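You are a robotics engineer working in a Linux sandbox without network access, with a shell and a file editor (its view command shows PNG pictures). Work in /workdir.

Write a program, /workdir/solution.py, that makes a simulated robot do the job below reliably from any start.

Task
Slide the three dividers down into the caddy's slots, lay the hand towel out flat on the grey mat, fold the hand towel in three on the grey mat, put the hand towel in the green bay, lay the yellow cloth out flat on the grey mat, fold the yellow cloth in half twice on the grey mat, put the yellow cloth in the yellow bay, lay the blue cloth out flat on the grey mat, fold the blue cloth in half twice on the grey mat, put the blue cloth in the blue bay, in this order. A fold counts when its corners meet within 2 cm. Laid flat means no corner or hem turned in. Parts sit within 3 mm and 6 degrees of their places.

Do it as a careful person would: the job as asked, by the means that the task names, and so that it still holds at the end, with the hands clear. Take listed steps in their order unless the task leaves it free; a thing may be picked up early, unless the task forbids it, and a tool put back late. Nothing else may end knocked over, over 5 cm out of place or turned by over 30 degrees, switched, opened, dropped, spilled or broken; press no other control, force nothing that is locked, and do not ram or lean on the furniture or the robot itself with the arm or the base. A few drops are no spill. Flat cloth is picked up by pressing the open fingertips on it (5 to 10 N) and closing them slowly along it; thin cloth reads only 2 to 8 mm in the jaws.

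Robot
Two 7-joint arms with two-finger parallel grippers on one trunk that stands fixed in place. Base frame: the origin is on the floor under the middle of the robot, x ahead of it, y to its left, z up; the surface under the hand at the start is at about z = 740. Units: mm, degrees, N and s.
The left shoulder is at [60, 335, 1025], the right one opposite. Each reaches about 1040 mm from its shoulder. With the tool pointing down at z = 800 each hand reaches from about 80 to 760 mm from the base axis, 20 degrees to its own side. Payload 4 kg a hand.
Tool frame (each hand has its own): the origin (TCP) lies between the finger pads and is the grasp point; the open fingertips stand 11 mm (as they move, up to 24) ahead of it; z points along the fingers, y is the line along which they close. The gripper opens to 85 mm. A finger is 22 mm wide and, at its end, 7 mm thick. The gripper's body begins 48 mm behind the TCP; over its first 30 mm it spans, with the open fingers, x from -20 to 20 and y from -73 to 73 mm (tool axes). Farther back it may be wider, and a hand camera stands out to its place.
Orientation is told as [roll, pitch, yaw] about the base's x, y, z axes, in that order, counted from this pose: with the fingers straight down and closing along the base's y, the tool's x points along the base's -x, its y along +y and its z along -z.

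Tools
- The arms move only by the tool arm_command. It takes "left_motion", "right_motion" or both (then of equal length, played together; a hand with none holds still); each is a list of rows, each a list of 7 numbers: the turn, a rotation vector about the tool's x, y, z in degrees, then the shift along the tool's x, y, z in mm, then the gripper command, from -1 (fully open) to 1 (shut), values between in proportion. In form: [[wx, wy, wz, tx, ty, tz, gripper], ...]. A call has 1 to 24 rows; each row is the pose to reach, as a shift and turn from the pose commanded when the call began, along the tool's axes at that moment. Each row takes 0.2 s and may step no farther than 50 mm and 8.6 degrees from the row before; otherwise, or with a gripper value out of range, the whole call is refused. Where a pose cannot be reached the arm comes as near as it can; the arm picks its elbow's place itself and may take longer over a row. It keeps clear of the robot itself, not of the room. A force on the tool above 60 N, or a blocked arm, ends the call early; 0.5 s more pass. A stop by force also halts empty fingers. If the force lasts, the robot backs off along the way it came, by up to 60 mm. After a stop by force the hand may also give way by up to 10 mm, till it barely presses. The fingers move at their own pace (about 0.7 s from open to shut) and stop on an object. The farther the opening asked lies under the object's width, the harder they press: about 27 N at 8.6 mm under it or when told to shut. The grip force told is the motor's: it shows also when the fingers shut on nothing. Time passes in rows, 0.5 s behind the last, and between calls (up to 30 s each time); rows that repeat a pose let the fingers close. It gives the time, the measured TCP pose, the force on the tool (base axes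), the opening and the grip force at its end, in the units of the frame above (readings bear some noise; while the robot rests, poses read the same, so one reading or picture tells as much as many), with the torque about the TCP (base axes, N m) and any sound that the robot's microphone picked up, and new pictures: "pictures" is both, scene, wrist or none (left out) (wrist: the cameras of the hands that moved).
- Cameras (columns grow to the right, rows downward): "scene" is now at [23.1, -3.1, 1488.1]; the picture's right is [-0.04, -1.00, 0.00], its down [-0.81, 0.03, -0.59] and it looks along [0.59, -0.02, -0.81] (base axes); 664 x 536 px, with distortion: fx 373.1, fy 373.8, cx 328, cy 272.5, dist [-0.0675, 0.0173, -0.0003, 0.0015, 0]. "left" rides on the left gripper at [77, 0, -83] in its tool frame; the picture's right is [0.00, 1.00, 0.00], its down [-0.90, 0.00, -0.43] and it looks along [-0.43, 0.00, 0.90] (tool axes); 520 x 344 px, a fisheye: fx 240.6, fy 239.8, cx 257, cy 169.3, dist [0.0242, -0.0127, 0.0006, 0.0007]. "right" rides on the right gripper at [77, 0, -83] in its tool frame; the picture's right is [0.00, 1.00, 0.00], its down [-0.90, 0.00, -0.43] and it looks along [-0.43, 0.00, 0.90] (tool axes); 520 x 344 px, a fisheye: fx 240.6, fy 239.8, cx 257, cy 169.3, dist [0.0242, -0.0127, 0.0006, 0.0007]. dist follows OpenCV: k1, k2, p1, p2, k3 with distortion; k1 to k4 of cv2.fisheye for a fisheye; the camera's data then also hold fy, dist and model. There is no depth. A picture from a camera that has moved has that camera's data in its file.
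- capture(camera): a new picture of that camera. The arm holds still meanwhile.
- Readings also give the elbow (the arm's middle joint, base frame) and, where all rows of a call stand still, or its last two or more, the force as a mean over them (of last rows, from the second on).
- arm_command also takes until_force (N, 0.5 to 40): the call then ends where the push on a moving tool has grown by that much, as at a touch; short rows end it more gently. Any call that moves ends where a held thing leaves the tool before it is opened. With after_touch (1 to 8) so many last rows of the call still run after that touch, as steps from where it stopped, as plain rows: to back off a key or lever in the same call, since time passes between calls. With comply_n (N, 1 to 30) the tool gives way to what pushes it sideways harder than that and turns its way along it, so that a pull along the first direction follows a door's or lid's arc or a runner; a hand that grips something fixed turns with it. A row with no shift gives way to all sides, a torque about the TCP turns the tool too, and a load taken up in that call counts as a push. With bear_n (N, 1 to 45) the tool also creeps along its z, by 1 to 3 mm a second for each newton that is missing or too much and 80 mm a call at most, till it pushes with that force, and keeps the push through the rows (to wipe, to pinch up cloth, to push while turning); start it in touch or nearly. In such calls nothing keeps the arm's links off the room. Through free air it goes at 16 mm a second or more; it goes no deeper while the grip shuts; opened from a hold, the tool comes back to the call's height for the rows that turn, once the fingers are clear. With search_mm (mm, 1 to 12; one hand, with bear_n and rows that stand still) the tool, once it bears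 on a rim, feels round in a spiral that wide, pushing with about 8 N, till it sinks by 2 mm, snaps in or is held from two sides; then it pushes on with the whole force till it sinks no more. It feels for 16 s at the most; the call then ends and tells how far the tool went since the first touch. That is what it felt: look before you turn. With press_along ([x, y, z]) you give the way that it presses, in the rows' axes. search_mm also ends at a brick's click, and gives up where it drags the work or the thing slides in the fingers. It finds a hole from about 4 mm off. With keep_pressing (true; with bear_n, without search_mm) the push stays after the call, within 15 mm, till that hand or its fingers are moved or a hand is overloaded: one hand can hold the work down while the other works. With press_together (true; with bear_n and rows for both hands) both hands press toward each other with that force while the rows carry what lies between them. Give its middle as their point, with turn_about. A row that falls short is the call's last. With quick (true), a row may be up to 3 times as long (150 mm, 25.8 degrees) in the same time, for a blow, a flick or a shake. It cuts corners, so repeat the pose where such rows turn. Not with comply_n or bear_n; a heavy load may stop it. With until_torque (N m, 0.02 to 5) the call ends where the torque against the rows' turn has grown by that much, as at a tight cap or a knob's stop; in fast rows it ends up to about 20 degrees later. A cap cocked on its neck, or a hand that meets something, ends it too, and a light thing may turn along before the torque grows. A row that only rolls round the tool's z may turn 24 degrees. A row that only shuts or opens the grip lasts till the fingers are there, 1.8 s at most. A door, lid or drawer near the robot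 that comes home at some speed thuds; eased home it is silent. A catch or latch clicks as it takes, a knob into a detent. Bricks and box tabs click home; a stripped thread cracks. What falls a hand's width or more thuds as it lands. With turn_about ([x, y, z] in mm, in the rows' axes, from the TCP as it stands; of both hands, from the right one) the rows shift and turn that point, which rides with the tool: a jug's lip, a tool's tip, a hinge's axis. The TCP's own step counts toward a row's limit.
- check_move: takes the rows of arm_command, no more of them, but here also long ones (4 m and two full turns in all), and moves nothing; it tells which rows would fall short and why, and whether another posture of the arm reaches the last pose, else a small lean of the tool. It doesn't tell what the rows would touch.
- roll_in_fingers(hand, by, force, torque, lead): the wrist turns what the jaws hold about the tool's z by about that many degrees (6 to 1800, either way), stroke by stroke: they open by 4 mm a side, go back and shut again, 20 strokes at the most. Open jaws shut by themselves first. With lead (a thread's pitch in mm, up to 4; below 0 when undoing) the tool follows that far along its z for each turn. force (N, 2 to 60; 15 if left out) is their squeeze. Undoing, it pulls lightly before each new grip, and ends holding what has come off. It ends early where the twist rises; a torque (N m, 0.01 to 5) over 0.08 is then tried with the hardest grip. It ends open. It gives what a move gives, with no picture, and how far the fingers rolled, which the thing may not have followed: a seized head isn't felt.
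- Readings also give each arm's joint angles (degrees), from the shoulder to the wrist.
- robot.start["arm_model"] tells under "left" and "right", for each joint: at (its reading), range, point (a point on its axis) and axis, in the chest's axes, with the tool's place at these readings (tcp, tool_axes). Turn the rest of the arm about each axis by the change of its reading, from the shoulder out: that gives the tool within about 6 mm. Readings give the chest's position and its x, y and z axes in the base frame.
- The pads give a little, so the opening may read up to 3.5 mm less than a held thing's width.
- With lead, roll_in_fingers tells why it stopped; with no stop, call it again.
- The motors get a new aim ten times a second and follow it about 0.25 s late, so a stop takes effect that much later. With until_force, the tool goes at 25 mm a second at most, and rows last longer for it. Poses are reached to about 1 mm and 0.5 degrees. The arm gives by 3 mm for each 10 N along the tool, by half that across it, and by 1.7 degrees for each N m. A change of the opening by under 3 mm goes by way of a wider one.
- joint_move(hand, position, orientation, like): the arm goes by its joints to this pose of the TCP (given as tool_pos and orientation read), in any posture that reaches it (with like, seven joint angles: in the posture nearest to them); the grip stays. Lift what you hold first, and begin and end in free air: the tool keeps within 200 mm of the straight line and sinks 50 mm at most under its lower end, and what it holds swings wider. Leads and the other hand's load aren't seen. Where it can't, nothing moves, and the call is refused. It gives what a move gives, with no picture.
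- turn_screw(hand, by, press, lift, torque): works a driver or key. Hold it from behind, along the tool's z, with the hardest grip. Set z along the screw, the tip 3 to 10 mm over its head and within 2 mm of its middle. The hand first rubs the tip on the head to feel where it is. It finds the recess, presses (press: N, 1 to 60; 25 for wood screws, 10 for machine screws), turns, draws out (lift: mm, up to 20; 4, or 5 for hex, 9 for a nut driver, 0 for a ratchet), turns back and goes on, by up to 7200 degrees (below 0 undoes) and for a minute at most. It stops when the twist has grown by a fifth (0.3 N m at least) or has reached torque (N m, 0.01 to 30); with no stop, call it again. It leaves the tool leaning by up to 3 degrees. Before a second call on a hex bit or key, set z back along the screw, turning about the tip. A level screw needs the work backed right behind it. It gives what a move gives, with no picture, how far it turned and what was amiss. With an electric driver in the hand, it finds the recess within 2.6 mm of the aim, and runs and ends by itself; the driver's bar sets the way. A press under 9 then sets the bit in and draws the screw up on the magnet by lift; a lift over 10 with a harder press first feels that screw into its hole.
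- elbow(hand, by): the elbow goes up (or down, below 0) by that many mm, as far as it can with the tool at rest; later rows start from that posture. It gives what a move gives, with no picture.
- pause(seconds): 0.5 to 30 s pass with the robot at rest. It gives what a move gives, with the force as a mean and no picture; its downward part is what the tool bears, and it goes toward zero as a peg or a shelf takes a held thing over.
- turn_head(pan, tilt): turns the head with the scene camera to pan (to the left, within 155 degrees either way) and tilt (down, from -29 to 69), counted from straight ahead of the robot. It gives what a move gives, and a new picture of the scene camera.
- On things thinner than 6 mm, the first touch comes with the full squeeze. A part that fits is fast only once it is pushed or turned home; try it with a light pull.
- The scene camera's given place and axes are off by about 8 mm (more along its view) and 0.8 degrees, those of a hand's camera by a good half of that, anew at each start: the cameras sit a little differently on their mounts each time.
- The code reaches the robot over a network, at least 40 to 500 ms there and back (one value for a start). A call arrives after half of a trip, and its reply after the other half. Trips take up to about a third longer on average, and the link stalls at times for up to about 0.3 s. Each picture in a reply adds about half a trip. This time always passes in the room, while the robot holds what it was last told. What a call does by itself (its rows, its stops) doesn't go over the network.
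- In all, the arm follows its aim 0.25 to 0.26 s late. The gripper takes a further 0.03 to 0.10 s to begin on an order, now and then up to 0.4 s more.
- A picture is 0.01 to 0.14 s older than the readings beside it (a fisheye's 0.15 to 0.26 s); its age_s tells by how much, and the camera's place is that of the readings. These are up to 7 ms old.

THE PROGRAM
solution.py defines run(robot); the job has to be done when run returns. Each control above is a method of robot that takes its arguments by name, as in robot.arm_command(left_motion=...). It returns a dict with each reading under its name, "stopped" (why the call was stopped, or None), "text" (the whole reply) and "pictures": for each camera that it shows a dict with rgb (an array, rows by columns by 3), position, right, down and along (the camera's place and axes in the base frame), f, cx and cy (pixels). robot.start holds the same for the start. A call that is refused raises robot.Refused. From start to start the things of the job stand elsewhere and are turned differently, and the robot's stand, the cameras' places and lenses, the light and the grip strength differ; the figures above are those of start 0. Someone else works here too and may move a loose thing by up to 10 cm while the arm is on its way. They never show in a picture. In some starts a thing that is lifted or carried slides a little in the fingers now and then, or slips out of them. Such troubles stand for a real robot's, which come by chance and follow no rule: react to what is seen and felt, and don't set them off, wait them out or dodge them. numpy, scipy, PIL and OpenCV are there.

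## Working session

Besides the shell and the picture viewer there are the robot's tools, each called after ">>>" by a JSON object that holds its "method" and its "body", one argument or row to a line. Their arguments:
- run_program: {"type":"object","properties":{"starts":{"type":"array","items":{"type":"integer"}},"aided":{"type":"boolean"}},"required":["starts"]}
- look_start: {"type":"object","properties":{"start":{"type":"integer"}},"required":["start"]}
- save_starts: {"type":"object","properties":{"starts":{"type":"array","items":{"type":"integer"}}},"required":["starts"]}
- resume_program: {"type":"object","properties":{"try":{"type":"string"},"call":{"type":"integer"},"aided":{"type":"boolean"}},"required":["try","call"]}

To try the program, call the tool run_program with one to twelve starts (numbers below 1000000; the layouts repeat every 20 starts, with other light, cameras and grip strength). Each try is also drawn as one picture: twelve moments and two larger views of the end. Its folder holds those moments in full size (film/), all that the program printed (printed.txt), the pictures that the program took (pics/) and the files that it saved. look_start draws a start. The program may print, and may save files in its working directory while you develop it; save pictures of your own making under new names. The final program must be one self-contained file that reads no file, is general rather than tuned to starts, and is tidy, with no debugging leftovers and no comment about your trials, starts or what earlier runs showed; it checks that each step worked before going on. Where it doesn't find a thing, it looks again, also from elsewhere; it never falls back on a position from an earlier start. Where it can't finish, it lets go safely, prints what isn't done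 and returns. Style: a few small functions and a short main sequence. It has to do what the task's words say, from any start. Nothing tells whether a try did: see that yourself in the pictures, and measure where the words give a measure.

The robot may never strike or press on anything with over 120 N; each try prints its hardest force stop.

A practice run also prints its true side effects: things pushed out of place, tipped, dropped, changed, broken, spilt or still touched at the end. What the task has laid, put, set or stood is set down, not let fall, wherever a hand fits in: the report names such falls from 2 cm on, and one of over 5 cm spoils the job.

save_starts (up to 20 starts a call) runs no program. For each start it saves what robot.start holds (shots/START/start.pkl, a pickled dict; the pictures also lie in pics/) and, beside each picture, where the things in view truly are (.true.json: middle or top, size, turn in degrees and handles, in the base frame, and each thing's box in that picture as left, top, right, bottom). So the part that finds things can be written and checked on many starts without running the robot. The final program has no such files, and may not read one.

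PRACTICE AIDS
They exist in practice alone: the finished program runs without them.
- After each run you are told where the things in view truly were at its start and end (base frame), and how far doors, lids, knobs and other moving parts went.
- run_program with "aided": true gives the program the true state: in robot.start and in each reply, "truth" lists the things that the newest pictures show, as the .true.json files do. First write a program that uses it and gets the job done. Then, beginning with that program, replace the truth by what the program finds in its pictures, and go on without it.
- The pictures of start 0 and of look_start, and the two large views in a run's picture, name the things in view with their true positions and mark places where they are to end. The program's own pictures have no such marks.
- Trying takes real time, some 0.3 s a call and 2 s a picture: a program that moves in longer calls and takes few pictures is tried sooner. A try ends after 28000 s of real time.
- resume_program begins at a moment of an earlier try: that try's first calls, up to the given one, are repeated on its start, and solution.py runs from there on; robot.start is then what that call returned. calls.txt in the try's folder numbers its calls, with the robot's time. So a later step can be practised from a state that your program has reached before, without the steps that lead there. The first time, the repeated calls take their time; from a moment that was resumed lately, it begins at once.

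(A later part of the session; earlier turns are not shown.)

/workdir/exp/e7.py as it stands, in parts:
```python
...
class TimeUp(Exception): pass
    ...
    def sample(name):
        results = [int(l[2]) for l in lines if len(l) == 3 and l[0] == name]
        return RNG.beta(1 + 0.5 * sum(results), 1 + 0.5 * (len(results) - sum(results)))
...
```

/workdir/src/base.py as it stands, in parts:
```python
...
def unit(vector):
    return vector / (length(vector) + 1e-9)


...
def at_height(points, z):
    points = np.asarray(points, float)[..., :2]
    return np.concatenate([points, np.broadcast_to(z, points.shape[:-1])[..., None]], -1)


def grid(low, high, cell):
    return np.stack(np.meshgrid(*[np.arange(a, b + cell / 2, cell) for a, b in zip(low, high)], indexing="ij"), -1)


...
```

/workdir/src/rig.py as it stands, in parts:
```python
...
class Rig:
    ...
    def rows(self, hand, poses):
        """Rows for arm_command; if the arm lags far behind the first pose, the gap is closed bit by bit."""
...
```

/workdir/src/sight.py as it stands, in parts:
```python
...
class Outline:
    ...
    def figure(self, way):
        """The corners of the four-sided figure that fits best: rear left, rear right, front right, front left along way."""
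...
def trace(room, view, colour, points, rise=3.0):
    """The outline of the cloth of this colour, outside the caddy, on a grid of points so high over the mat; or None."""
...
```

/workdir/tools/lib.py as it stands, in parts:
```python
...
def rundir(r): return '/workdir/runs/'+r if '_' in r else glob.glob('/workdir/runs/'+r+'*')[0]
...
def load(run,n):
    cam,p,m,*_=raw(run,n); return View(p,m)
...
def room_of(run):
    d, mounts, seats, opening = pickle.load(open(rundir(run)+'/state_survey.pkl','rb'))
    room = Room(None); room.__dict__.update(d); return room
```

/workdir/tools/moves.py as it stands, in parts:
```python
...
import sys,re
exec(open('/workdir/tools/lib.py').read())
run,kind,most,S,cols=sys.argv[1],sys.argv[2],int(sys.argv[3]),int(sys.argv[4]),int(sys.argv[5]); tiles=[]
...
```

```bash
cd /workdir && cat exp/e7.py src/dev.py
```

```text
import glob
RNG = np.random.default_rng(START + 18); CAP = [1280]; PRACTICE = {}; PENDING = [None]; STYLE = [None]
class TimeUp(Exception): pass
def label(im, tag):
    im = np.ascontiguousarray(im[..., ::-1])
    cv2.putText(im, "%d:%d" % (START, _n[0]), (5, 22), 0, 0.8, (255, 255, 255), 2); cv2.putText(im, tag, (3, 432), 0, 0.72, (0, 0, 255), 2)
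    cv2.imwrite("o/%04d.png" % _n[0], im)
def flat(view, middle, z, half, size=440):
    pts = grid(middle - half, middle + half, 2 * half / (size - 1))
    return view.sample(view.rgb, at_height(pts, z))[::-1, ::-1]

# ---- spreading: release variants, chosen by a bandit that all starts share
#            flipped, lean, height, gape, shift on opening, slide
STYLES = {"A": (1, 45, 17, 30, None, 0), "B": (0, 45, 12, 14, None, 55), "C": (1, 45, 12, 14, None, 55), "D": (0, 0, 6, 60, "out", 0),
          "E": (1, 0, 6, 14, None, 55), "F": (0, 0, 6, 14, None, 55), "J": (1, 50, 10, 55, "up", 50), "K": (0, 50, 10, 55, "up", 50)}
def draw_style():
    lines = [l.split() for f in glob.glob(os.getcwd().split("_start")[0] + "_start*/bandit.txt") for l in open(f)]
    def sample(name):
        results = [int(l[2]) for l in lines if len(l) == 3 and l[0] == name]
        return RNG.beta(1 + 0.5 * sum(results), 1 + 0.5 * (len(results) - sum(results)))
    return max(STYLES, key=sample)
def at_edge(point, outward, hem=None, slant=4.0):
    hem = hem or HEM
    return Pinch(point - hem * heading(outward), outward, hem + 8, slant)
def laying_out(room, colour, aims, first):
    (long, short), (line, span) = SIZES[colour], line_of(aims)
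    flipped, lean, low = STYLES[STYLE[0]][:3]
    depth = short if span > 255 else long if abs(span + 2 * ASIDE - short) < 16 else length(SIZES[colour]) - 20
    reverse = long == short and (sum(map(leans_to, aims.values())) @ heading(line - 90) > 0.5) == bool(flipped)
    goal, way, run = (90, 0, 225) if span > 255 else (180, -90, 275) if reverse else (0, -90, 345)
    breadth = max(span + 2 * ASIDE, short)
    middle = site(room, way, depth, breadth)
    keys = slope(middle + (depth / 2 - HEM) * heading(way), way, goal - line, depth - HEM, run, lean)
    keys[-1] = (*keys[-1][:2], low, *keys[-1][3:])
    laying_out.way = way; laying_out.span = span
    laying_out.flipped = np.sign(sum(placed([0, 0, goal - line], leans_to(a)) for a in aims.values()) @ heading(way)) < 0
    return course(aims, [first, *keys], way), box(middle, way, depth, breadth)
def lay_styled(room, steps, speed):
    rig, (flipped, lean, low, gape, opening, slide), way = room.rig, STYLES[STYLE[0]], heading(laying_out.way)
    carry(room, steps, speed, rest=1)
    def follow(hand, gap):
        pose = rig.pose(hand)
        return shifted(pose, *way * gap / 2) if opening == "out" else shifted(pose, *np.sign(pose[3]) * gap / 2 * tool_axes(pose)[:, 1])
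    rig.grip(steps[-1], gape, 4 if opening else 1, follow if opening else None)
    room.let_go = centre(steps[-1])
    if slide:
        rig.move({hand: shifted(rig.pose(hand), *slide * way) for hand in HANDS}, 90)
    rig.move({hand: [shifted(rig.pose(hand), *ahead * way * (lean > 0), up) for ahead, up in ((15, 30), (25, 90))] for hand in HANDS}, 150)
def spread_by_two(room, colour, aims):
    (line, span), hang = line_of(aims), length(SIZES[colour]) - HEM
    middle, spot, turn = centre(aims), room.free_spot((120, 150), WORK + (0, 90)), np.clip(line, 45, 135) - line
    keys = [(*middle + (spot - middle) * k ** 2, hang * min(1.4 * k, 1), turn * k ** 2, 0) for k in (0.35, 0.7, 1)]
    carry(room, course(abreast(aims, max(span - 12, 125)), keys, 0), 220)
    carry(room, course(abreast(aims, hang), keys[-1:], 0), 25, until_force=2)
    span = line_of({hand: fingertips(room.rig.pose(hand)) for hand in HANDS})[1] - 7
    steps, rim = laying_out(room, colour, abreast(aims, span), keys[-1])
    lay_styled(room, steps, 190)
    PENDING[0] = (STYLE[0], HEM, laying_out.way, round(span), bool(laying_out.flipped))
    return rim
_spread = spread
def spread(room, colour, outline):
    global HEM
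    thin, share = colour != "green", outline.area / SIZES[colour].prod()
    STYLE[0] = draw_style() if thin else str(RNG.choice(["K", "T"]))
    HEM = float(RNG.choice([38, 50])) if thin and share > 0.45 else 50.0
    TAG[0] = "sp %s %d" % (STYLE[0], HEM)
    try:
        return _spread(room, colour, outline)
    finally:
        HEM = 50.0
class Styles(dict):
    def __missing__(self, name): return (0, 45, 17, 30, None, 0)
STYLES = Styles(STYLES)

_view_cloth = view_cloth
def view_cloth(room, colour, rim=None, lowest=320):
    if _clock[0] > CAP[0] + 130 or _clock[0] > CAP[0] and not TAG[0].startswith(("F", "S")): raise TimeUp
    o = _view_cloth(room, colour, rim, lowest)
    share = o.area / SIZES[colour].prod()
    print("SEEN", colour, "after", TAG[0], o.sides(), "misfit", round(o.misfit(), 1), "share", round(share, 3), "at", o.middle.round())
    pending, PENDING[0] = PENDING[0], None
    if pending and share > 0.75:
        name, hem, way, span, flipped = pending
        rl, rr, fr, fl = o.figure(way)
        depth = SIZES[colour].min() if span > 255 else SIZES[colour].max()
        miss = [length(o.nearest(p) - p) for p in (r + (depth - 1) * unit(f - r) for r, f in ((rl, fl), (rr, fr)))]
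        tail = [length(o.nearest(p) - p) for p in (rl, rr)]
        print("LAID", colour, *pending, "miss", np.round(miss), "tail", np.round(tail), round(share, 2))
        if colour != "green" and span < 240 and flipped == bool(STYLES[name][0]):
            with open("bandit.txt", "a") as f:
                for m in miss: f.write("%s %d %d\n" % (name, hem, m < 8))
    if TAG[0].startswith(("F2", "F3")): draw(o, TAG[0] + " %d %d" % (o.sides()[[1, 3]].mean(), o.sides()[[0, 2]].mean()))
    TAG[0] = "-"
    return o

# ---- stowing
def spine_move(room, outline, spine, target, way, floor, hem, step, force, steepest, release):
    rear_left, rear_right, front_right, front_left = outline.figure(spine)
    along, depth = unit(front_left - front_right), length(front_left + front_right - rear_left - rear_right) / 2
    pinches = [at_edge(p, bearing(along) - 90, hem, np.degrees(np.arcsin(step / (hem + 8)))) for p in (front_left - ASIDE * along, front_right + ASIDE * along)]
    hang, turn = depth - hem + 4, wrap(way - pinches[0].outward)
    first, last = -depth / 2 - 3 + (8 if depth < 117 and floor else 0), depth / 2 - hem - 2
    path = [(first, hang + 48, 28)] * 3 + [(first + (last - first) * k, floor + 18 + (hang - 14) * (1 - k ** 1.4), 28) for k in (0, 0.3, 0.55, 0.8, 1)]
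    def route(aims):
        back = centre(aims) - 25 * heading(pinches[0].outward)
        return course(aims, [(*back, 0.7 * hang, 0, 10), (*back, hang + 48, 0, 10), *[(*target + s * heading(way), h, turn, lean) for s, h, lean in path]], way)
    shift(room, pinches, route, 130, [HANDS[::-1] if spine else HANDS], force, steepest, **release)
def ends_move(room, outline, target, along, floor, hem, step, force, steepest, release):
    def route(aims):
        turn, high = along - line_of(aims)[0], RIM + 60
        via = [] if floor else [(*centre(aims) - (0, 50), high, 40, 10)]
        steps = course(aims, [(*centre(aims), high, 0, 10), *via, *[(*target, high, turn, 10)] * 3, (*target, floor + 18, turn, 22)], along)
        return [{hand: np.array([*aim[:3], abs(aim[3]) * np.sign(aims[hand][3]), *aim[4:]]) for hand, aim in step.items()} for step in steps]
    figure = outline.figure(0)
    ends = [at_edge(outline.nearest((a + b) / 2), bearing(b - a) - 90, hem, np.degrees(np.arcsin(step / (hem + 8)))) for a, b in (figure[:2], figure[2:])]
    shift(room, ends, route, 120, [("right", "left")], force, steepest, **release)
THIN = [(48, 4.5, 10, 20), (48, 7, 10, 20), (36, 5, 10, 20), (64, 5, 16, 20), (48, 4.5, 20, 30), (26, 6, 10, 35)]
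ENDS = [(45, 9, 10, 22), (60, 9, 10, 22), (45, 12, 10, 25), (34, 9, 10, 30)]
RELEASES = {"up": dict(gape=38), "low": dict(gape=40, draw=((26, 3), (34, 80)))}
MICRO = []
_pinch2 = pinch
def pinch(room, aims, *more):
    MICRO.clear()
    _pinch2(room, aims, *more)
    if TAG[0].startswith("S"):
        MICRO.extend(cv2.resize(room.rig.picture(h)["rgb"][150:290, 187:327], (220, 220), interpolation=cv2.INTER_CUBIC) for h in HANDS)
def one_move(room, colour, outline, real, before):
    release = str(RNG.choice(list(RELEASES)))
    if real: view_bay(room, colour)
    bay, way = placed(room.caddy, BAYS[colour][0]), wrap(room.caddy[2], 180)
    kind = "sp" if colour != "green" or RNG.random() < 0.3 else "en"
    numbers = THIN[RNG.integers(len(THIN))] if colour != "green" else ENDS[RNG.integers(len(ENDS))] if kind == "en" else (52, 9, 10, 22)
    tag = TAG[0] = "S%s %s %g %g %g %g %s" % ("R" if real else "", kind, *numbers, release)
    spine = 90 if colour == "green" else 0
    target = bay if real else site(room, 90, 122, 250 if colour == "green" else 150) + (0, 30)
    if kind == "sp":
        spine_move(room, outline, spine, target, way + 2 * spine if real else spine, FLOOR * real, *numbers, RELEASES[release])
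    else:
        ends_move(room, outline, target, 90 + way if real else 0, FLOOR * real, *numbers, RELEASES[release])
    micro, half = list(MICRO), 160 if colour == "green" else 95
    if real:
        print("STOWED", colour, tag)
        view = room.rig.look(hover(room, box(bay, way, *np.multiply(BAYS[colour][1], 2)), 10, 200))
        after, outline = flat(view, bay, room.mat + 10, half, 220), None
    else:
        outline = view_cloth(room, colour, box(target, 0, 250 if colour == "green" else 125, 125), 200)
        print("MOVED", colour, tag, "off", (outline.middle - target).round())
        after = flat(outline.view, outline.middle, room.mat + 6, half, 220)
    label(np.vstack([np.hstack(micro), np.hstack([before, after])]), tag)
    return outline, after
def stow_any(room, colour, outline):
    half = 160 if colour == "green" else 95
    TAG[0] = "S look"
    outline = view_cloth(room, colour, outline.rim, 200)
    before = flat(outline.view, outline.middle, room.mat + 6, half, 220)
    while PRACTICE.get(colour, 0) < (3 if colour == "green" else 5):
        PRACTICE[colour] = PRACTICE.get(colour, 0) + 1
        outline, before = one_move(room, colour, outline, False, before)
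        excess = outline.sides() - np.tile(stages(colour)[-1].sides, 2)
        if excess.max() > 45 or excess.min() < -35 or outline.misfit() > 35:
            raise Trouble("the stack came apart")
    one_move(room, colour, outline, True, before)
stow_square = stow_towel = stow_any
def is_stowed(room, colour): return True
_fold_in_three = fold_in_three
def fold_in_three(room, colour, outline):
    low = RNG.random() < 0.6; TAG[0] = "F3 " + ("low" if low else "up")
    return _fold_in_three(room, colour, outline, **(dict(draw=((30, 0), (40, 80))) if low else {}))
def tagged(name, tag):
    f = globals()[name]
    def g(*a, **k):
        if TAG[0] == "-": TAG[0] = tag
        return f(*a, **k)
    globals()[name] = g
tagged("fold_in_half", "F1"); tagged("fold_again", "F2")

def dev(robot):
    room = load_state(robot, "/workdir/runs/017_start%d/state_survey.pkl" % START)
    room.park(*HANDS)
    order = [["yellow", "green", "blue"], ["blue", "green", "yellow"], ["green", "blue", "yellow"]][START % 3]
    try:
        for colour in order:
            TAG[0] = "-"
            try: put_away(room, colour)
            except Trouble as t: print("GAVE UP", colour, t)
    except TimeUp:
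        print("time up")
    put_down(room, "blue"); room.park(*HANDS); room.rig.picture("scene")


# ---- development only
import pickle, time, sys, os, builtins, traceback
np.set_printoptions(suppress=True, precision=1, linewidth=220)
_log = open("log.txt", "w"); _t0 = time.time(); _n = [0]; _clock = [0.0]
_fails = [0]; MAX_FAILS = [1000]
def print(*a, **k):
    if a and a[0] == "Trying again:":
        _fails[0] += 1
        if _fails[0] > MAX_FAILS[0]:
            builtins.print("GIVING UP", *a, file=_log, flush=True); raise SystemError("dev: too many troubles")
    builtins.print("[%d %.0fs r%.0f]" % (_n[0], _clock[0], time.time() - _t0), *a, file=_log, flush=True)
class Spy:
    def __init__(self, robot):
        self._r = robot; self.start = robot.start; self.Refused = robot.Refused; self.truth = robot.start.get("truth"); self.calls = open("spy.txt", "w")
    def __getattr__(self, name):
        f = getattr(self._r, name)
        def call(**k):
            _n[0] += 1
            r = f(**k)
            _clock[0] = r.get("clock", _clock[0])
            if r.get("truth"): self.truth = r["truth"]
            if name == "capture":
                return r
            if name != "check_move":
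                builtins.print(_n[0], name, {a: (len(b) if "motion" in a else b) for a, b in k.items()}, r.get("clock"), *[(r[h + "_tool_pos"], r[h + "_orientation"], r[h + "_contact_force"], r[h + "_width"], r[h + "_grasp_force"], r[h + "_joint angles"]) for h in HANDS if h + "_motion" in k or k.get("hand") == h], r["stopped"], file=self.calls, flush=True)
                odd = [l for l in r["text"].split("\n") if not l.startswith(("left", "right", "clock", "chest", "head", "stopped in row", "stops so far", "hardest press"))]
                if odd: print("TEXT", odd)
                if r["stopped"] and "as much as was asked" not in r["stopped"]: print("STOP", r["stopped"])
            return r
        return call
os.makedirs("v", exist_ok=True)
_pic = Rig.picture
def _picture(self, camera):
    p = _pic(self, camera)
    pickle.dump((camera, p, self.mounts[camera], {k: v for k, v in self.last.items() if k not in ("pictures", "text", "arm_model")}, dict(self.opening)), open("v/%04d.pkl" % _n[0], "wb"))
    return p
Rig.picture = _picture
def save_state(room, tag):
    d = {k: v for k, v in room.__dict__.items() if k != "rig"}
    pickle.dump((d, room.rig.mounts, room.rig.seats, dict(room.rig.opening)), open("state_%s.pkl" % tag, "wb"))
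    print("STATE", tag)
def load_state(robot, path):
    d, mounts, seats, opening = pickle.load(open(path, "rb"))
    rig = Rig.__new__(Rig); rig.robot = robot; rig.last = robot.start; rig.mounts, rig.seats, rig.opening = mounts, seats, opening
    rig.arms = {hand: Arm(robot.start['arm_model'][hand], robot.start['chest position']) for hand in HANDS}
    room = Room(rig); room.__dict__.update(d)
    if "left_tool_pos" not in rig.last:
        rig.last = robot.pause(seconds=0.5)
    return room
START = int(os.getcwd().split("start")[-1].split("_")[0]) if "start" in os.getcwd() else 0
os.makedirs("o", exist_ok=True)
def draw(outline, tag, marks=()):
    v, pts = outline.view, grid(outline.middle - 220, outline.middle + 219, 1.0)
    im = np.ascontiguousarray(v.sample(v.rgb, at_height(pts, 744))[::-1, ::-1, ::-1])
    px = lambda p: tuple(int(x) for x in (pts[-1, -1] - p)[::-1])
    for c in outline.corners():
        if c.score > 0.05:
            cv2.putText(im, "%d" % (100 * c.score), px(c.tip + 24 * unit(c.tip - outline.middle) + (-6, 12)), 0, 0.7, (0, 0, 0), 2)
    for m in marks:
        cv2.circle(im, px(np.asarray(m)[:2]), 10, (255, 0, 255), 1)
    cv2.putText(im, "%d:%d" % (START, _n[0]), (5, 25), 0, 0.9, (255, 255, 255), 2)
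    cv2.putText(im, tag, (5, 430), 0, 0.85, (0, 0, 255), 2)
    cv2.imwrite("o/%04d.png" % _n[0], im)
LAST = [None]; TAG = [""]
_trace = trace
def trace(room, view, *a):
    o = _trace(room, view, *a)
    if o: o.view = view; LAST[0] = o
    return o
_pinch = pinch
def pinch(room, aims, jaw, *more):
    if LAST[0]: draw(LAST[0], TAG[0], aims.values())
    try:
        _pinch(room, aims, jaw, *more)
    finally:
        print("PINCH", TAG[0], {h: (a[[0, 1, 3, 5]].round().tolist(), room.rig.width(h)) for h, a in aims.items()})
_clash = Rig.clash
def _c(self, goals):
    d = _clash(self, goals)
    if d > -5: print("CLASH", round(d), {h: (np.round(self.pose(h)).tolist(), np.round(g[-1]).tolist()) for h, g in goals.items()})
    return d
Rig.clash = _c
_route = Rig.route
def _r(self, goals):
    paths, d = _route(self, goals)
    if d > 3: print("ROUTE", round(d), [np.round(self.pose(h)).tolist() for h in HANDS], {h: np.round(g).tolist() for h, g in goals.items()})
    return paths, d
Rig.route = _r
def logged(name):
    f = globals()[name]
    def g(*a, **k):
        r = f(*a, **k); print(name, r); return r
    globals()[name] = g
for _name in ("plate_in_plane", "look_at_bar", "seated"): logged(_name)
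def run(robot):
    try:
        dev(Spy(robot))
    except Exception:
        print("dev stop" if "dev: too" in traceback.format_exc() else traceback.format_exc()[-700:]); builtins.print(traceback.format_exc()[-80:])
```

```bash
cd /workdir && python3 tools/moves.py 018 green 3 160 4 && cat tools/sel.py tools/seq.py tools/lib.py
```

```text
import sys, cv2, numpy as np, glob, re
# sel.py run scale cols regex [after] starts... : o/ pictures drawn at log lines that match, plus the next one(s)
run, sc, cols, rx, after = sys.argv[1], float(sys.argv[2]), int(sys.argv[3]), sys.argv[4], int(sys.argv[5]); ims=[]
for s in sys.argv[6:]:
    d='/workdir/runs/%s_start%s'%(run,s); have=sorted(int(f[-8:-4]) for f in glob.glob(d+'/o/*.png')); want=set()
    for l in open(d+'/log.txt'):
        if re.search(rx,l):
            n=int(l[1:].split()[0]); want|=set([h for h in have if h>=n][:after+1])
    ims+=[cv2.resize(cv2.imread(d+'/o/%04d.png'%n),None,fx=sc,fy=sc,interpolation=cv2.INTER_AREA) for n in sorted(want)]
ims+=[ims[0]*0]*(-len(ims)%cols)
cv2.imwrite('/workdir/view/m.png',np.vstack([np.hstack(ims[i:i+cols]) for i in range(0,len(ims),cols)]))
import sys,re,glob
run=sys.argv[1]
for d in sorted(glob.glob('/workdir/runs/%s_start*'%run)):
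    out=[]; col=None
    for l in open(d+'/log.txt'):
        t=re.match(r'\[(\d+) (\d+)s',l)
        if not t: continue
        if 'DIVIDERS' in l: out.append('DIV%s@%s'%('' if 'DONE' in l else 'FAIL',t[2]))
        m=re.search(r'SEEN (\w+) after (.*?) \[(.*?)\] misfit ([\d.]+) share ([\d.]+)',l)
        if m:
            if m[1]!=col: col=m[1]; out.append('\n   %s@%s'%(col,t[2]))
            sh=float(m[5]); s=[float(x) for x in m[3].split()]
            out.append('%d'%round(100*sh)+('/%.0f'%float(m[4]) if sh>0.95 else '')+('[%.0f %.0f %.0f %.0f/%.0f]'%(*s,float(m[4])) if m[2][0]=='F' else ''))
        m=re.search(r'PINCH (.*?) \{(.*)',l)
        if m: out.append(('.' if m[2].count(':')==1 else ':') if m[1]=='spread' else '<%s>'%m[1])
        if 'Trying again' in l: out.append('!'+l.split('again: ')[1].strip().replace('the ','').replace(' ','_')[:18])
        if 'STOWED' in l: out.append('STOWED@'+t[2])
    print(d[-3:],' '.join(out).replace(' . ','.').replace(' : ',':'))
import glob, pickle, os
for f in ['base','vision','rig','caddy','dividers','sight','cloth']:
    if os.path.exists(f'/workdir/src/{f}.py'): exec(open(f'/workdir/src/{f}.py').read())
np.set_printoptions(suppress=True,precision=1,linewidth=200)
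def rundir(r): return '/workdir/runs/'+r if '_' in r else glob.glob('/workdir/runs/'+r+'*')[0]
def raw(run,n): return pickle.load(open(rundir(run)+'/v/%04d.pkl'%n,'rb'))
def load(run,n):
    cam,p,m,*_=raw(run,n); return View(p,m)
def numbers(run): return sorted(int(f[-8:-4]) for f in glob.glob(rundir(run)+'/v/*.pkl'))
def room_of(run):
    d, mounts, seats, opening = pickle.load(open(rundir(run)+'/state_survey.pkl','rb'))
    room = Room(None); room.__dict__.update(d); return room
```

View /workdir/view/m.png

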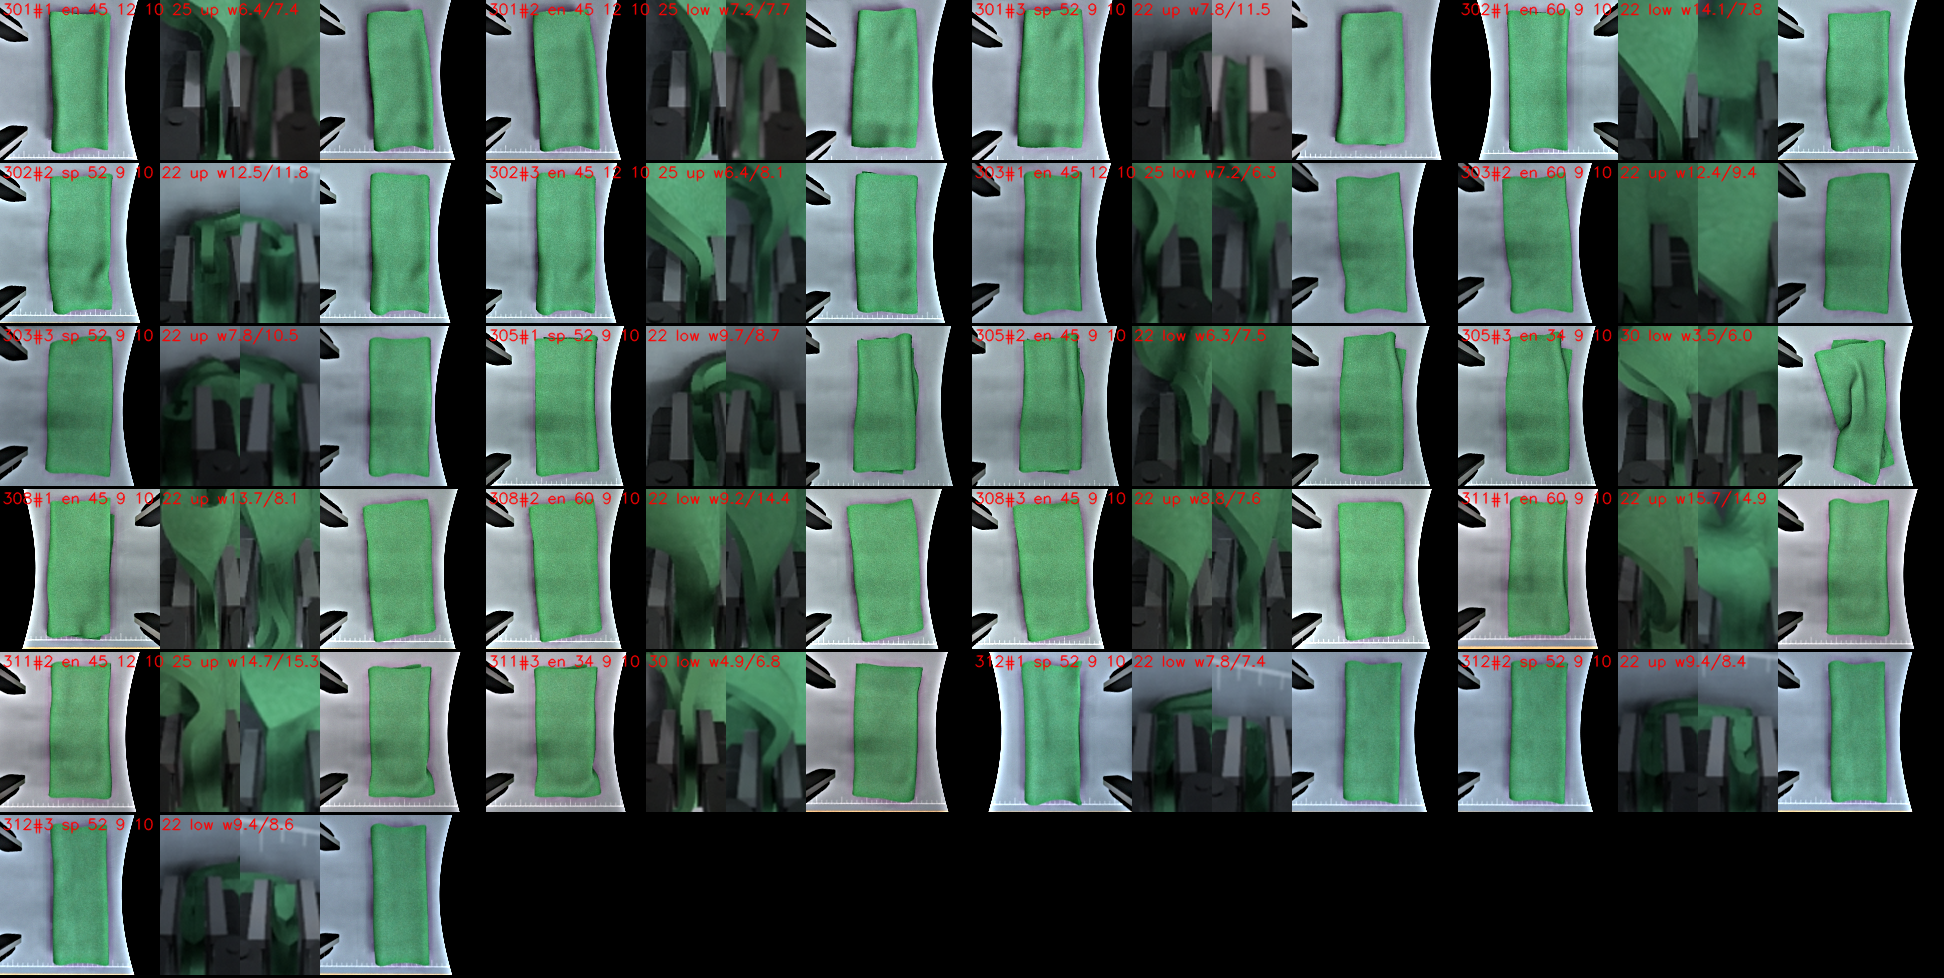

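```bash
cd /workdir && python3 tools/seq.py 018 | cut -c1-700; grep -h STOWED runs/018_start*/log.txt
```

```text
301 
   blue@12 21 <sp E 50> 42 <sp K 50> 93 <sp J 38> 98/6 <F1> 51[120 248 123 244/4] <F2> 26[125 118 123 128/5] 26 <S sp 48 4.5 20 30 low> 26 <S sp 64 5 16 20 low> 22 <S sp 64 5 16 20 low> 20 <S sp 48 4.5 20 30 up> 23 <S sp 36 5 10 20 up> 27 <SR sp 36 5 10 20 low> STOWED@386 
   green@398 40 <sp T 50> !green_cloth_is_not 57 <sp K 50> !cloth_is_not_in_fi 56 <sp K 50> !cloth_is_not_in_fi 56 <sp K 50> !cloth_is_not_in_fi 56 <sp T 50> !cloth_is_not_in_fi 56 <sp T 50> 48 <sp K 50> 100/6 <F3 low> 37[124 252 123 258/6] <sp T 50> 35 <sp T 50> 48 <sp T 50> 67 <sp K 50> 80 <sp T 50> 98/7 <sp T 50> 101/4 <F3 low> 33[104 254 112 258/5] 34 <S en 45 12 10 25 up> 36 <S en 45 12 10 25 low> 38 <S sp 52 9 10 22 up> 37 <SR en 34 9 10 30 low> STOWED@1064 
   yellow@1078 26 <sp J 50> 42 <sp J 50> 41 <sp C 50> 85 <sp C 50> !cloth_is_not_in_fi 85 <sp J 50> !cloth_is_not_in_fi 76 <sp C 50>
302 
   green@14 40 <sp K 50> 56 <sp T 50> 97/8 <sp K 50> 100/6 <F3 low> 34[106 255 112 261/4] 35 <S en 60 9 10 22 low> 36 <S sp 52 9 10 22 up> 35 <S en 45 12 10 25 up> 37 <SR en 60 9 10 22 up> STOWED@301 
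   blue@314 21 <sp E 50> 20 <sp J 50> 42 <sp C 50> 40 <sp J 50> 61 <sp E 38> 69 <sp J 38> !cloth_is_not_in_fi 66 <sp E 50> !cloth_is_not_in_fi 64 <sp E 38> 74 <sp E 50> 82 <sp J 38> 83 <sp J 38> 97/9 <sp C 38> 88 <sp C 50> 97/10 <sp J 50> 91 <sp E 38> 76 <sp C 38> !arms_would_meet 62 <sp J 50> 46 <sp F 38> 77 <sp D 50> 84 <sp K 38> 90 <sp D 50> 82 <sp C 50> 97/10 <sp A 50> !cloth_is_not_in_fi 92 <sp J 38> 98/7 <sp C 50> 84 <sp J 50>
303 
   yellow@13 24 <sp K 50> 34 <sp A 50> 64 <sp D 50> !arms_would_meet 61 <sp E 50> 70 <sp A 50> 79 <sp D 50> 79 <sp C 50> 99/8 <sp J 50> 99/5 <F1> 50[122 245 122 242/6] <F2> 24[121 116 120 123/5] 25 <S sp 36 5 10 20 up> 26 <S sp 36 5 10 20 low> 26 <S sp 48 4.5 20 30 up> 26 <S sp 26 6 10 35 low> !cloth_is_not_in_fi 25 26 <S sp 64 5 16 20 up> 26 <SR sp 48 4.5 20 30 up> STOWED@591 
   green@608 40 <sp T 50> !arms_are_in_each_o 40 <sp K 50> !arms_are_in_each_o 40 <sp T 50> !arms_are_in_each_o 40 <sp T 50> 54 <sp T 50> 52 <sp K 50> 97/6 <sp T 50> 99/5 <F3 low> 36[130 242 110 269/13] <sp K 50> !cloth_is_not_in_fi 24 <sp T 50> 37 <sp T 50> 98/5 <F3 low> 33[109 249 106 264/4] 34 <S en 45 12 10 25 low> 37 <S en 60 9 10 22 up> 38 <S sp 52 9 10 22 up> 36 <SR en 60 9 10 22 low> STOWED@1153 
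   blue@1168 21 <sp K 50> 33 <sp A 50> !arms_are_in_each_o 32 <sp E 50> 38 <sp F 50> 29 <sp F 50>
304 
   blue@12 21 <sp E 50> 34 <sp D 50> !arms_would_meet 29 <sp D 50> !cloth_is_not_in_fi 28 <sp A 50> 40 <sp K 50> 30 <sp J 50> 55 <sp E 38> !arms_are_in_each_o 55 <sp C 38> !arms_are_in_each_o 55 <sp J 38> !arms_are_in_each_o 55 <sp J 38> !arms_are_in_each_o 55 <sp E 50> 56 <sp C 50> 72 <sp E 50> 75 <sp C 38> !cloth_is_not_in_fi 67 <sp E 50> 84 <sp E 50> 100/8 <sp C 38> !cloth_is_not_in_fi 97/9 <sp A 38> 88 <sp C 50> 82 <sp E 50> 99/6 <F1> 50[122 248 123 243/5] <F2> 26[129 125 122 124/5] 27 <S sp 48 7 10 20 low> 26 <S sp 48 7 10 20 up> 26 <S sp 48 4.5 10 20 up> 26 <S sp 36 5 10 20 up> !cloth_is_not_in_fi 25 26 <S sp 26 6 10 35 low> !cloth_is_not_in_fi 26 <sp C 50> 27 <sp F 50> 60 <sp F 38> 92
305 
   green@16 40 <sp T 50> 57 <sp K 50> 91 <sp T 50> 96/9 <sp T 50> 100/4 <F3 up> 35[117 255 111 260/6] 36 <S sp 52 9 10 22 low> 35 <S en 45 9 10 22 low> 38 <S en 34 9 10 30 low> 34 <SR en 60 9 10 22 up> STOWED@370 
   blue@386 21 <sp J 50> 38 <sp F 50> 35 <sp K 50> 34 <sp C 50> 74 <sp E 38> 97/9 <sp B 38> 94 <sp K 38> 93 <sp E 38> 98/11 <sp J 50> 91 <sp A 50> 83 <sp C 38> 97/17 <sp F 38> 92 <sp E 50> 98/11 <sp C 38> !arms_would_meet 56 <sp J 38> 63 <sp B 38> 70 <sp E 38> 78 <sp D 50> 91 <sp K 38> 91 <sp E 50>
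306 
   yellow@21 24 <sp K 50> 30 <sp K 50> 59 <sp D 50> 97/6 <F1> 51[123 244 123 244/5] <F2> 23[93 117 127 130/12] <sp K 50> 54 <sp J 50> 48 <sp E 50> 39 <sp E 50> 60 <sp J 38> 75 <sp E 50> 100/11 <sp C 38> 92 <sp C 38> 94 <sp J 50> 96/16 <sp E 50> 99/11 <sp E 50> 99/16 <sp C 38> 86 <sp C 38> !cloth_is_not_in_fi 81 <sp A 50> 98/5 <F1> 51[122 250 123 245/4] <F2> 26[126 132 121 122/5] <sp D 50> !cloth_is_not_in_fi 31 <sp E 50> 43 <sp E 50> 60 <sp F 38> 56 <sp C 38> 97/16 <sp F 50> 97/16 <sp C 50> 98/15 <sp F 38> !cloth_is_not_in_fi 88 <sp C 50> !cloth_is_not_in_fi 77 <sp A 38> 75 <sp D 50>
307 
   blue@13 21 <sp E 50> 28 <sp B 50> 57 <sp A 50> 87 <sp K 38> 96/8 <sp K 50> 92 <sp E 50> !arms_would_meet 72 <sp C 38> 27 <sp E 50> 28 <sp J 50> 40 <sp F 50> 32 <sp C 50> 49 <sp F 50> !cloth_is_not_in_fi 47 <sp A 50> 71 <sp J 50> 50 <sp J 38> 77 <sp E 50> 92 <sp J 38> 80 <sp J 50> !arms_would_meet 74 <sp B 50> 73 <sp E 50> 65 <sp J 38> !cloth_is_not_in_fi 58 <sp C 50> 86 <sp B 50> 84 <sp E 38> 90 <sp C 38> 78 <sp F 38> !cloth_is_not_in_fi 74 <sp E 38> !cloth_is_not_in_fi 72 <sp E 50> 77 <sp F 50> 80 <sp F 50> 79 <sp B 38> 88 <sp A 50> 90 <sp J 38>
308 
   green@14 40 <sp K 50> 51 <sp K 50> 65 <sp T 50> 72 <sp T 50> 101/4 <F3 up> 38[122 251 129 257/10] <sp K 50> 43 <sp T 50> 53 <sp K 50> 101/3 <F3 up> 36[117 259 121 256/10] 37 <S en 45 9 10 22 up> 38 <S en 60 9 10 22 low> 38 <S en 45 9 10 22 up> 37 <SR en 45 9 10 22 up> STOWED@533 
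   blue@549 21 <sp B 50> 30 <sp E 50> 41 <sp B 50> 76 <sp J 50> !cloth_is_not_in_fi 59 <sp J 50> 99/8 <sp B 38> 98/5 <F1> 50[122 248 122 242/5] <F2> 26[123 123 123 125/4] 26 <S sp 48 4.5 20 30 low> 26 <S sp 36 5 10 20 up> 28 <S sp 36 5 10 20 up> !cloth_is_not_in_fi 27 <sp F 50> 48 <sp K 50> 41 <sp A 50> !cloth_is_not_in_fi 39 <sp J 50> 45 <sp C 50> 85 <sp A 38> !cloth_is_not_in_fi 79 <sp A 38> 94 <sp E 50> 99/4 <F1> 50[121 248 122 244/3] <F2> 26[126 122 120 127/6] 26 <S sp 48 4.5 20 30 low> 26 <S sp 26 6 10 35 low>
309 
   yellow@21 25 <sp C 50> 44 <sp F 50> 76 <sp B 38> 83 <sp F 50> !cloth_is_not_in_fi 34 <sp E 50> 85 <sp J 38> !cloth_is_not_in_fi 77 <sp E 50> 96/6 <sp C 50> 97/4 <F1> 50[121 244 119 245/4] <F2> 27[115 127 123 143/14] <sp K 50> 44 <sp E 50> 46 <sp J 50> 65 <sp J 38> !cloth_is_not_in_fi 59 <sp E 50> !arms_would_meet 37 <sp E 50> 42 <sp J 50> 69 <sp C 38> !arms_would_meet 67 <sp A 38> 81 <sp C 38> 77 <sp E 38> 99/8 <sp C 50> 95/18 <sp E 50> 98/14 <sp E 38> 96/16 <sp E 38> !cloth_is_not_in_fi 88 <sp J 38> 87 <sp E 50> 85 <sp F 50> 83 <sp E 38> 78 <sp C 50> 96/18 <sp E 38>
310 
   blue@14 21 <sp C 50> 30 <sp A 50> 41 <sp A 50> 42 <sp C 50> 60 <sp J 50> 62 <sp J 38> !cloth_is_not_in_fi 59 <sp J 38> 95 <sp C 38> 98/6 <F1> 50[121 245 123 241/4] <F2> 25[122 124 123 122/5] 26 <S sp 48 4.5 20 30 up> 25 <S sp 26 6 10 35 low> !cloth_is_not_in_fi !cloth_is_not_in_fi 26 <sp D 50> 31 <sp C 50> 56 <sp D 50> 79 <sp J 50> 65 <sp J 38> !cloth_is_not_in_fi 60 <sp E 38> 69 <sp J 38> !cloth_is_not_in_fi 65 <sp F 50> 70 <sp C 38> 99/9 <sp A 38> 97/6 <F1> 50[123 247 121 242/4] <F2> 25[122 123 119 124/4] 26 <S sp 48 4.5 10 20 up> 24 <S sp 64 5 16 20 up> 24 <S sp 64 5 16 20 up> 23 !caddy_is_not_where 23 <sp E 50> 27 <sp A 50> 29 <sp A 50>
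311 
   green@15 40 <sp T 50> 51 <sp K 50> 58 <sp T 50> 98/3 <F3 low> 33[117 249 103 253/6] 34 <S en 60 9 10 22 up> 35 <S en 45 12 10 25 up> 34 <S en 34 9 10 30 low> 37 <SR sp 52 9 10 22 up> STOWED@322 
   blue@333 21 <sp C 50> 26 <sp B 50> 47 <sp J 50> 46 <sp C 50> 88 <sp J 50> 99/8 <sp E 50> 90 <sp D 38> 96/16 <sp F 38> 98/12 <sp E 50> 98/12 <sp D 50> 91 <sp J 38> !arms_would_meet 86 <sp C 38> 97/15 <sp F 38> 99/8 <sp F 38> 99/9 <sp C 50> !arms_would_meet 97/12 <sp F 50> 94 <sp K 50> 86 <sp J 50> 96/8 <sp K 38> 96/13 <sp J 50> 95 <sp F 38> !cloth_is_not_in_fi 40 <sp C 50> 38 <sp E 50> 39 <sp A 50>
312 
   yellow@13 25 <sp C 50> !cloth_is_not_in_fi 24 <sp B 50> 18 <sp B 50> 30 <sp K 50> 28 <sp J 50> 33 <sp B 50> 42 <sp D 50> 91 <sp E 38> 98/4 <F1> 50[120 244 122 243/4] <F2> 25[118 122 124 122/6] 26 <S sp 64 5 16 20 up> 22 <S sp 48 4.5 20 30 up> 26 <S sp 48 4.5 10 20 low> 24 <S sp 36 5 10 20 low> 26 <S sp 36 5 10 20 up> 29 <SR sp 36 5 10 20 up> STOWED@547 
   green@558 40 <sp T 50> 50 <sp T 50> 61 <sp T 50> 91 <sp T 50> 98/4 <F3 low> 32[103 252 107 264/5] 34 <S sp 52 9 10 22 low> 33 <S sp 52 9 10 22 up> 33 <S sp 52 9 10 22 low> 32 <SR en 34 9 10 30 low> STOWED@922 
   blue@937 21 <sp E 50> 32 <sp E 50> 36 <sp E 50> 47 <sp C 38> 71 <sp A 38> 98/4 <F1> 50[122 245 121 244/3] <F2> 26[130 124 121 123/8] 26 <S sp 64 5 16 20 low> 26 <S sp 36 5 10 20 up> 27 <S sp 48 4.5 10 20 up> 26 <S sp 64 5 16 20 up> 23 <S sp 36 5 10 20 low> 23 !caddy_is_not_where
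[160 386s r1039] STOWED blue SR sp 36 5 10 20 low
[449 1064s r2709] STOWED green SR en 34 9 10 30 low
[128 301s r966] STOWED green SR en 60 9 10 22 up
[248 591s r1537] STOWED yellow SR sp 48 4.5 20 30 up
[465 1153s r2889] STOWED green SR en 60 9 10 22 low
[147 370s r1121] STOWED green SR en 60 9 10 22 up
[205 533s r1586] STOWED green SR en 45 9 10 22 up
[136 322s r972] STOWED green SR sp 52 9 10 22 up
[225 547s r1553] STOWED yellow SR sp 36 5 10 20 up
[374 922s r2586] STOWED green SR en 34 9 10 30 low
```

```bash
cd /workdir && cat tools/om.py; python3 tools/om.py 018 0.4 305:165-600 306:150-380 311:190-560
```

```text
import sys, cv2, numpy as np, glob
# usage: om.py run scale starts... -> rows of o/*.png per start
run, sc = sys.argv[1], float(sys.argv[2]); rows=[]
cols=int(1800/(440*sc))
for s in sys.argv[3:]:
    s,_,rng=s.partition(':'); lo,hi=map(int,rng.split('-')) if rng else (0,99999)
    ims=[cv2.resize(cv2.resize(cv2.imread(f),(440,440)),None,fx=sc,fy=sc,interpolation=cv2.INTER_AREA) for f in sorted(glob.glob('/workdir/runs/%s_start%s/o/*.png'%(run,s))) if lo<=int(f.split('/')[-1][:4])<=hi]
    for i in range(0,len(ims),cols): part=ims[i:i+cols]; rows.append(np.hstack(part+[part[0]*0]*(cols-len(part))))
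cv2.imwrite('/workdir/view/m.png',np.vstack(rows))
```

View /workdir/view/m.png

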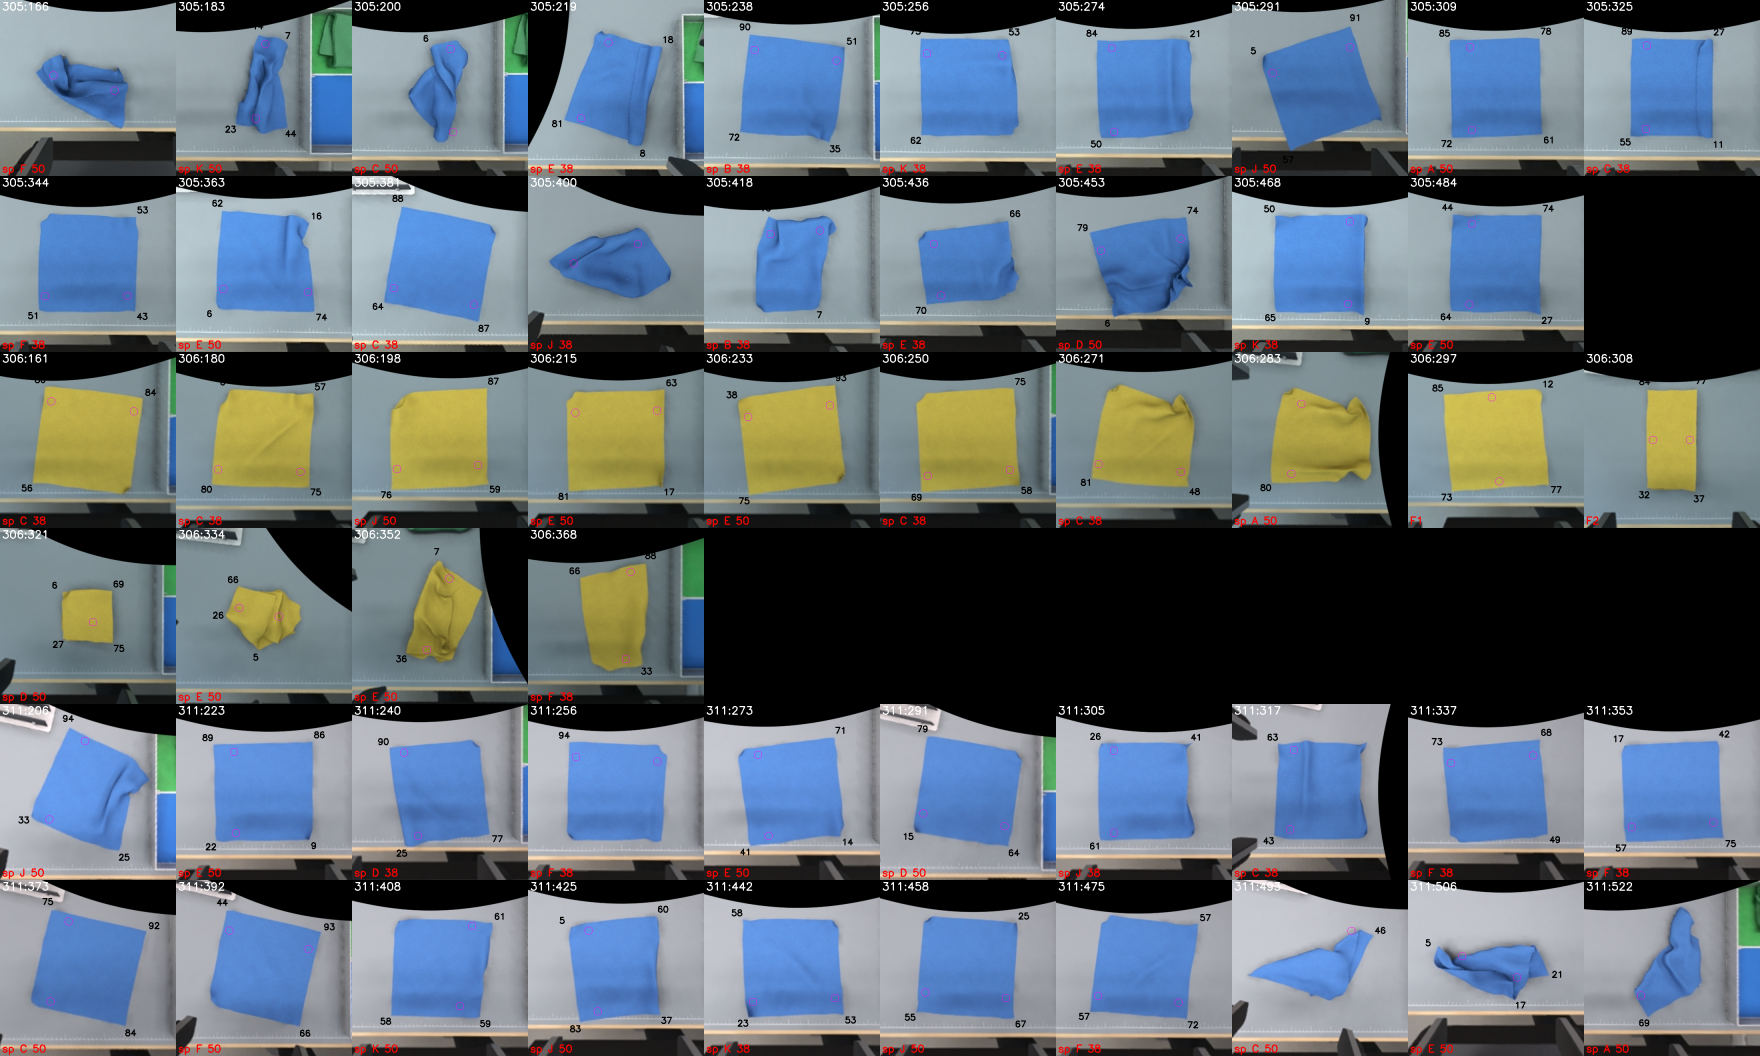

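```bash
cd /workdir && cat > tools/tucks.py <<'EOF'
import sys,re
exec(open('/workdir/tools/lib.py').read())
# tucks.py run start:a-b ... : the four corners of each near-flat view, enlarged
run=sys.argv[1]; rows=[]
for s in sys.argv[2:]:
    s,_,rng=s.partition(':'); lo,hi=map(int,rng.split('-'))
    room=room_of('017_start'+s) if run in('018',) else room_of(run+'_start'+s)
    for l in open(rundir(run+'_start'+s)+'/log.txt'):
        m=re.match(r'\[(\d+) .*SEEN (\w+) after (.*?) \[.*share ([\d.]+) at \[(.*)\]',l)
        if m and lo<=int(m[1])<=hi and float(m[4])>0.88:
            v=load(run+'_start'+s,int(m[1])); mid=np.array(m[5].split(),float)
            o=trace(room,v,m[2],grid(mid-230,mid+230,1.0))
            f=o.figure(90); cells=[]
            for c in (f[3],f[2],f[0],f[1]) if 0 else (f[2],f[1],f[3],f[0]):
                c=c+22*unit(o.middle-c)
                im=v.sample(v.rgb,at_height(grid(c-32,c+32,64/109),743))[::-1,::-1,::-1].astype(np.float32)
                cells.append(np.clip((im-im.mean())*1.6+130,0,255).astype(np.uint8))
            im=np.ascontiguousarray(np.vstack([np.hstack(cells[:2]),np.hstack(cells[2:])]))
            cv2.putText(im,'%s:%s %s'%(s,m[1],m[3]),(35,115),0,0.5,(0,0,255),1)
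            rows.append(cv2.copyMakeBorder(im,2,2,2,2,0))
cols=8
rows+=[rows[0]*0]*(-len(rows)%cols)
cv2.imwrite('/workdir/view/m.png',np.vstack([np.hstack(rows[i:i+cols]) for i in range(0,len(rows),cols)]))
EOF
python3 tools/tucks.py 018 306:140-300 311:200-480
```

```text
(no output)
```

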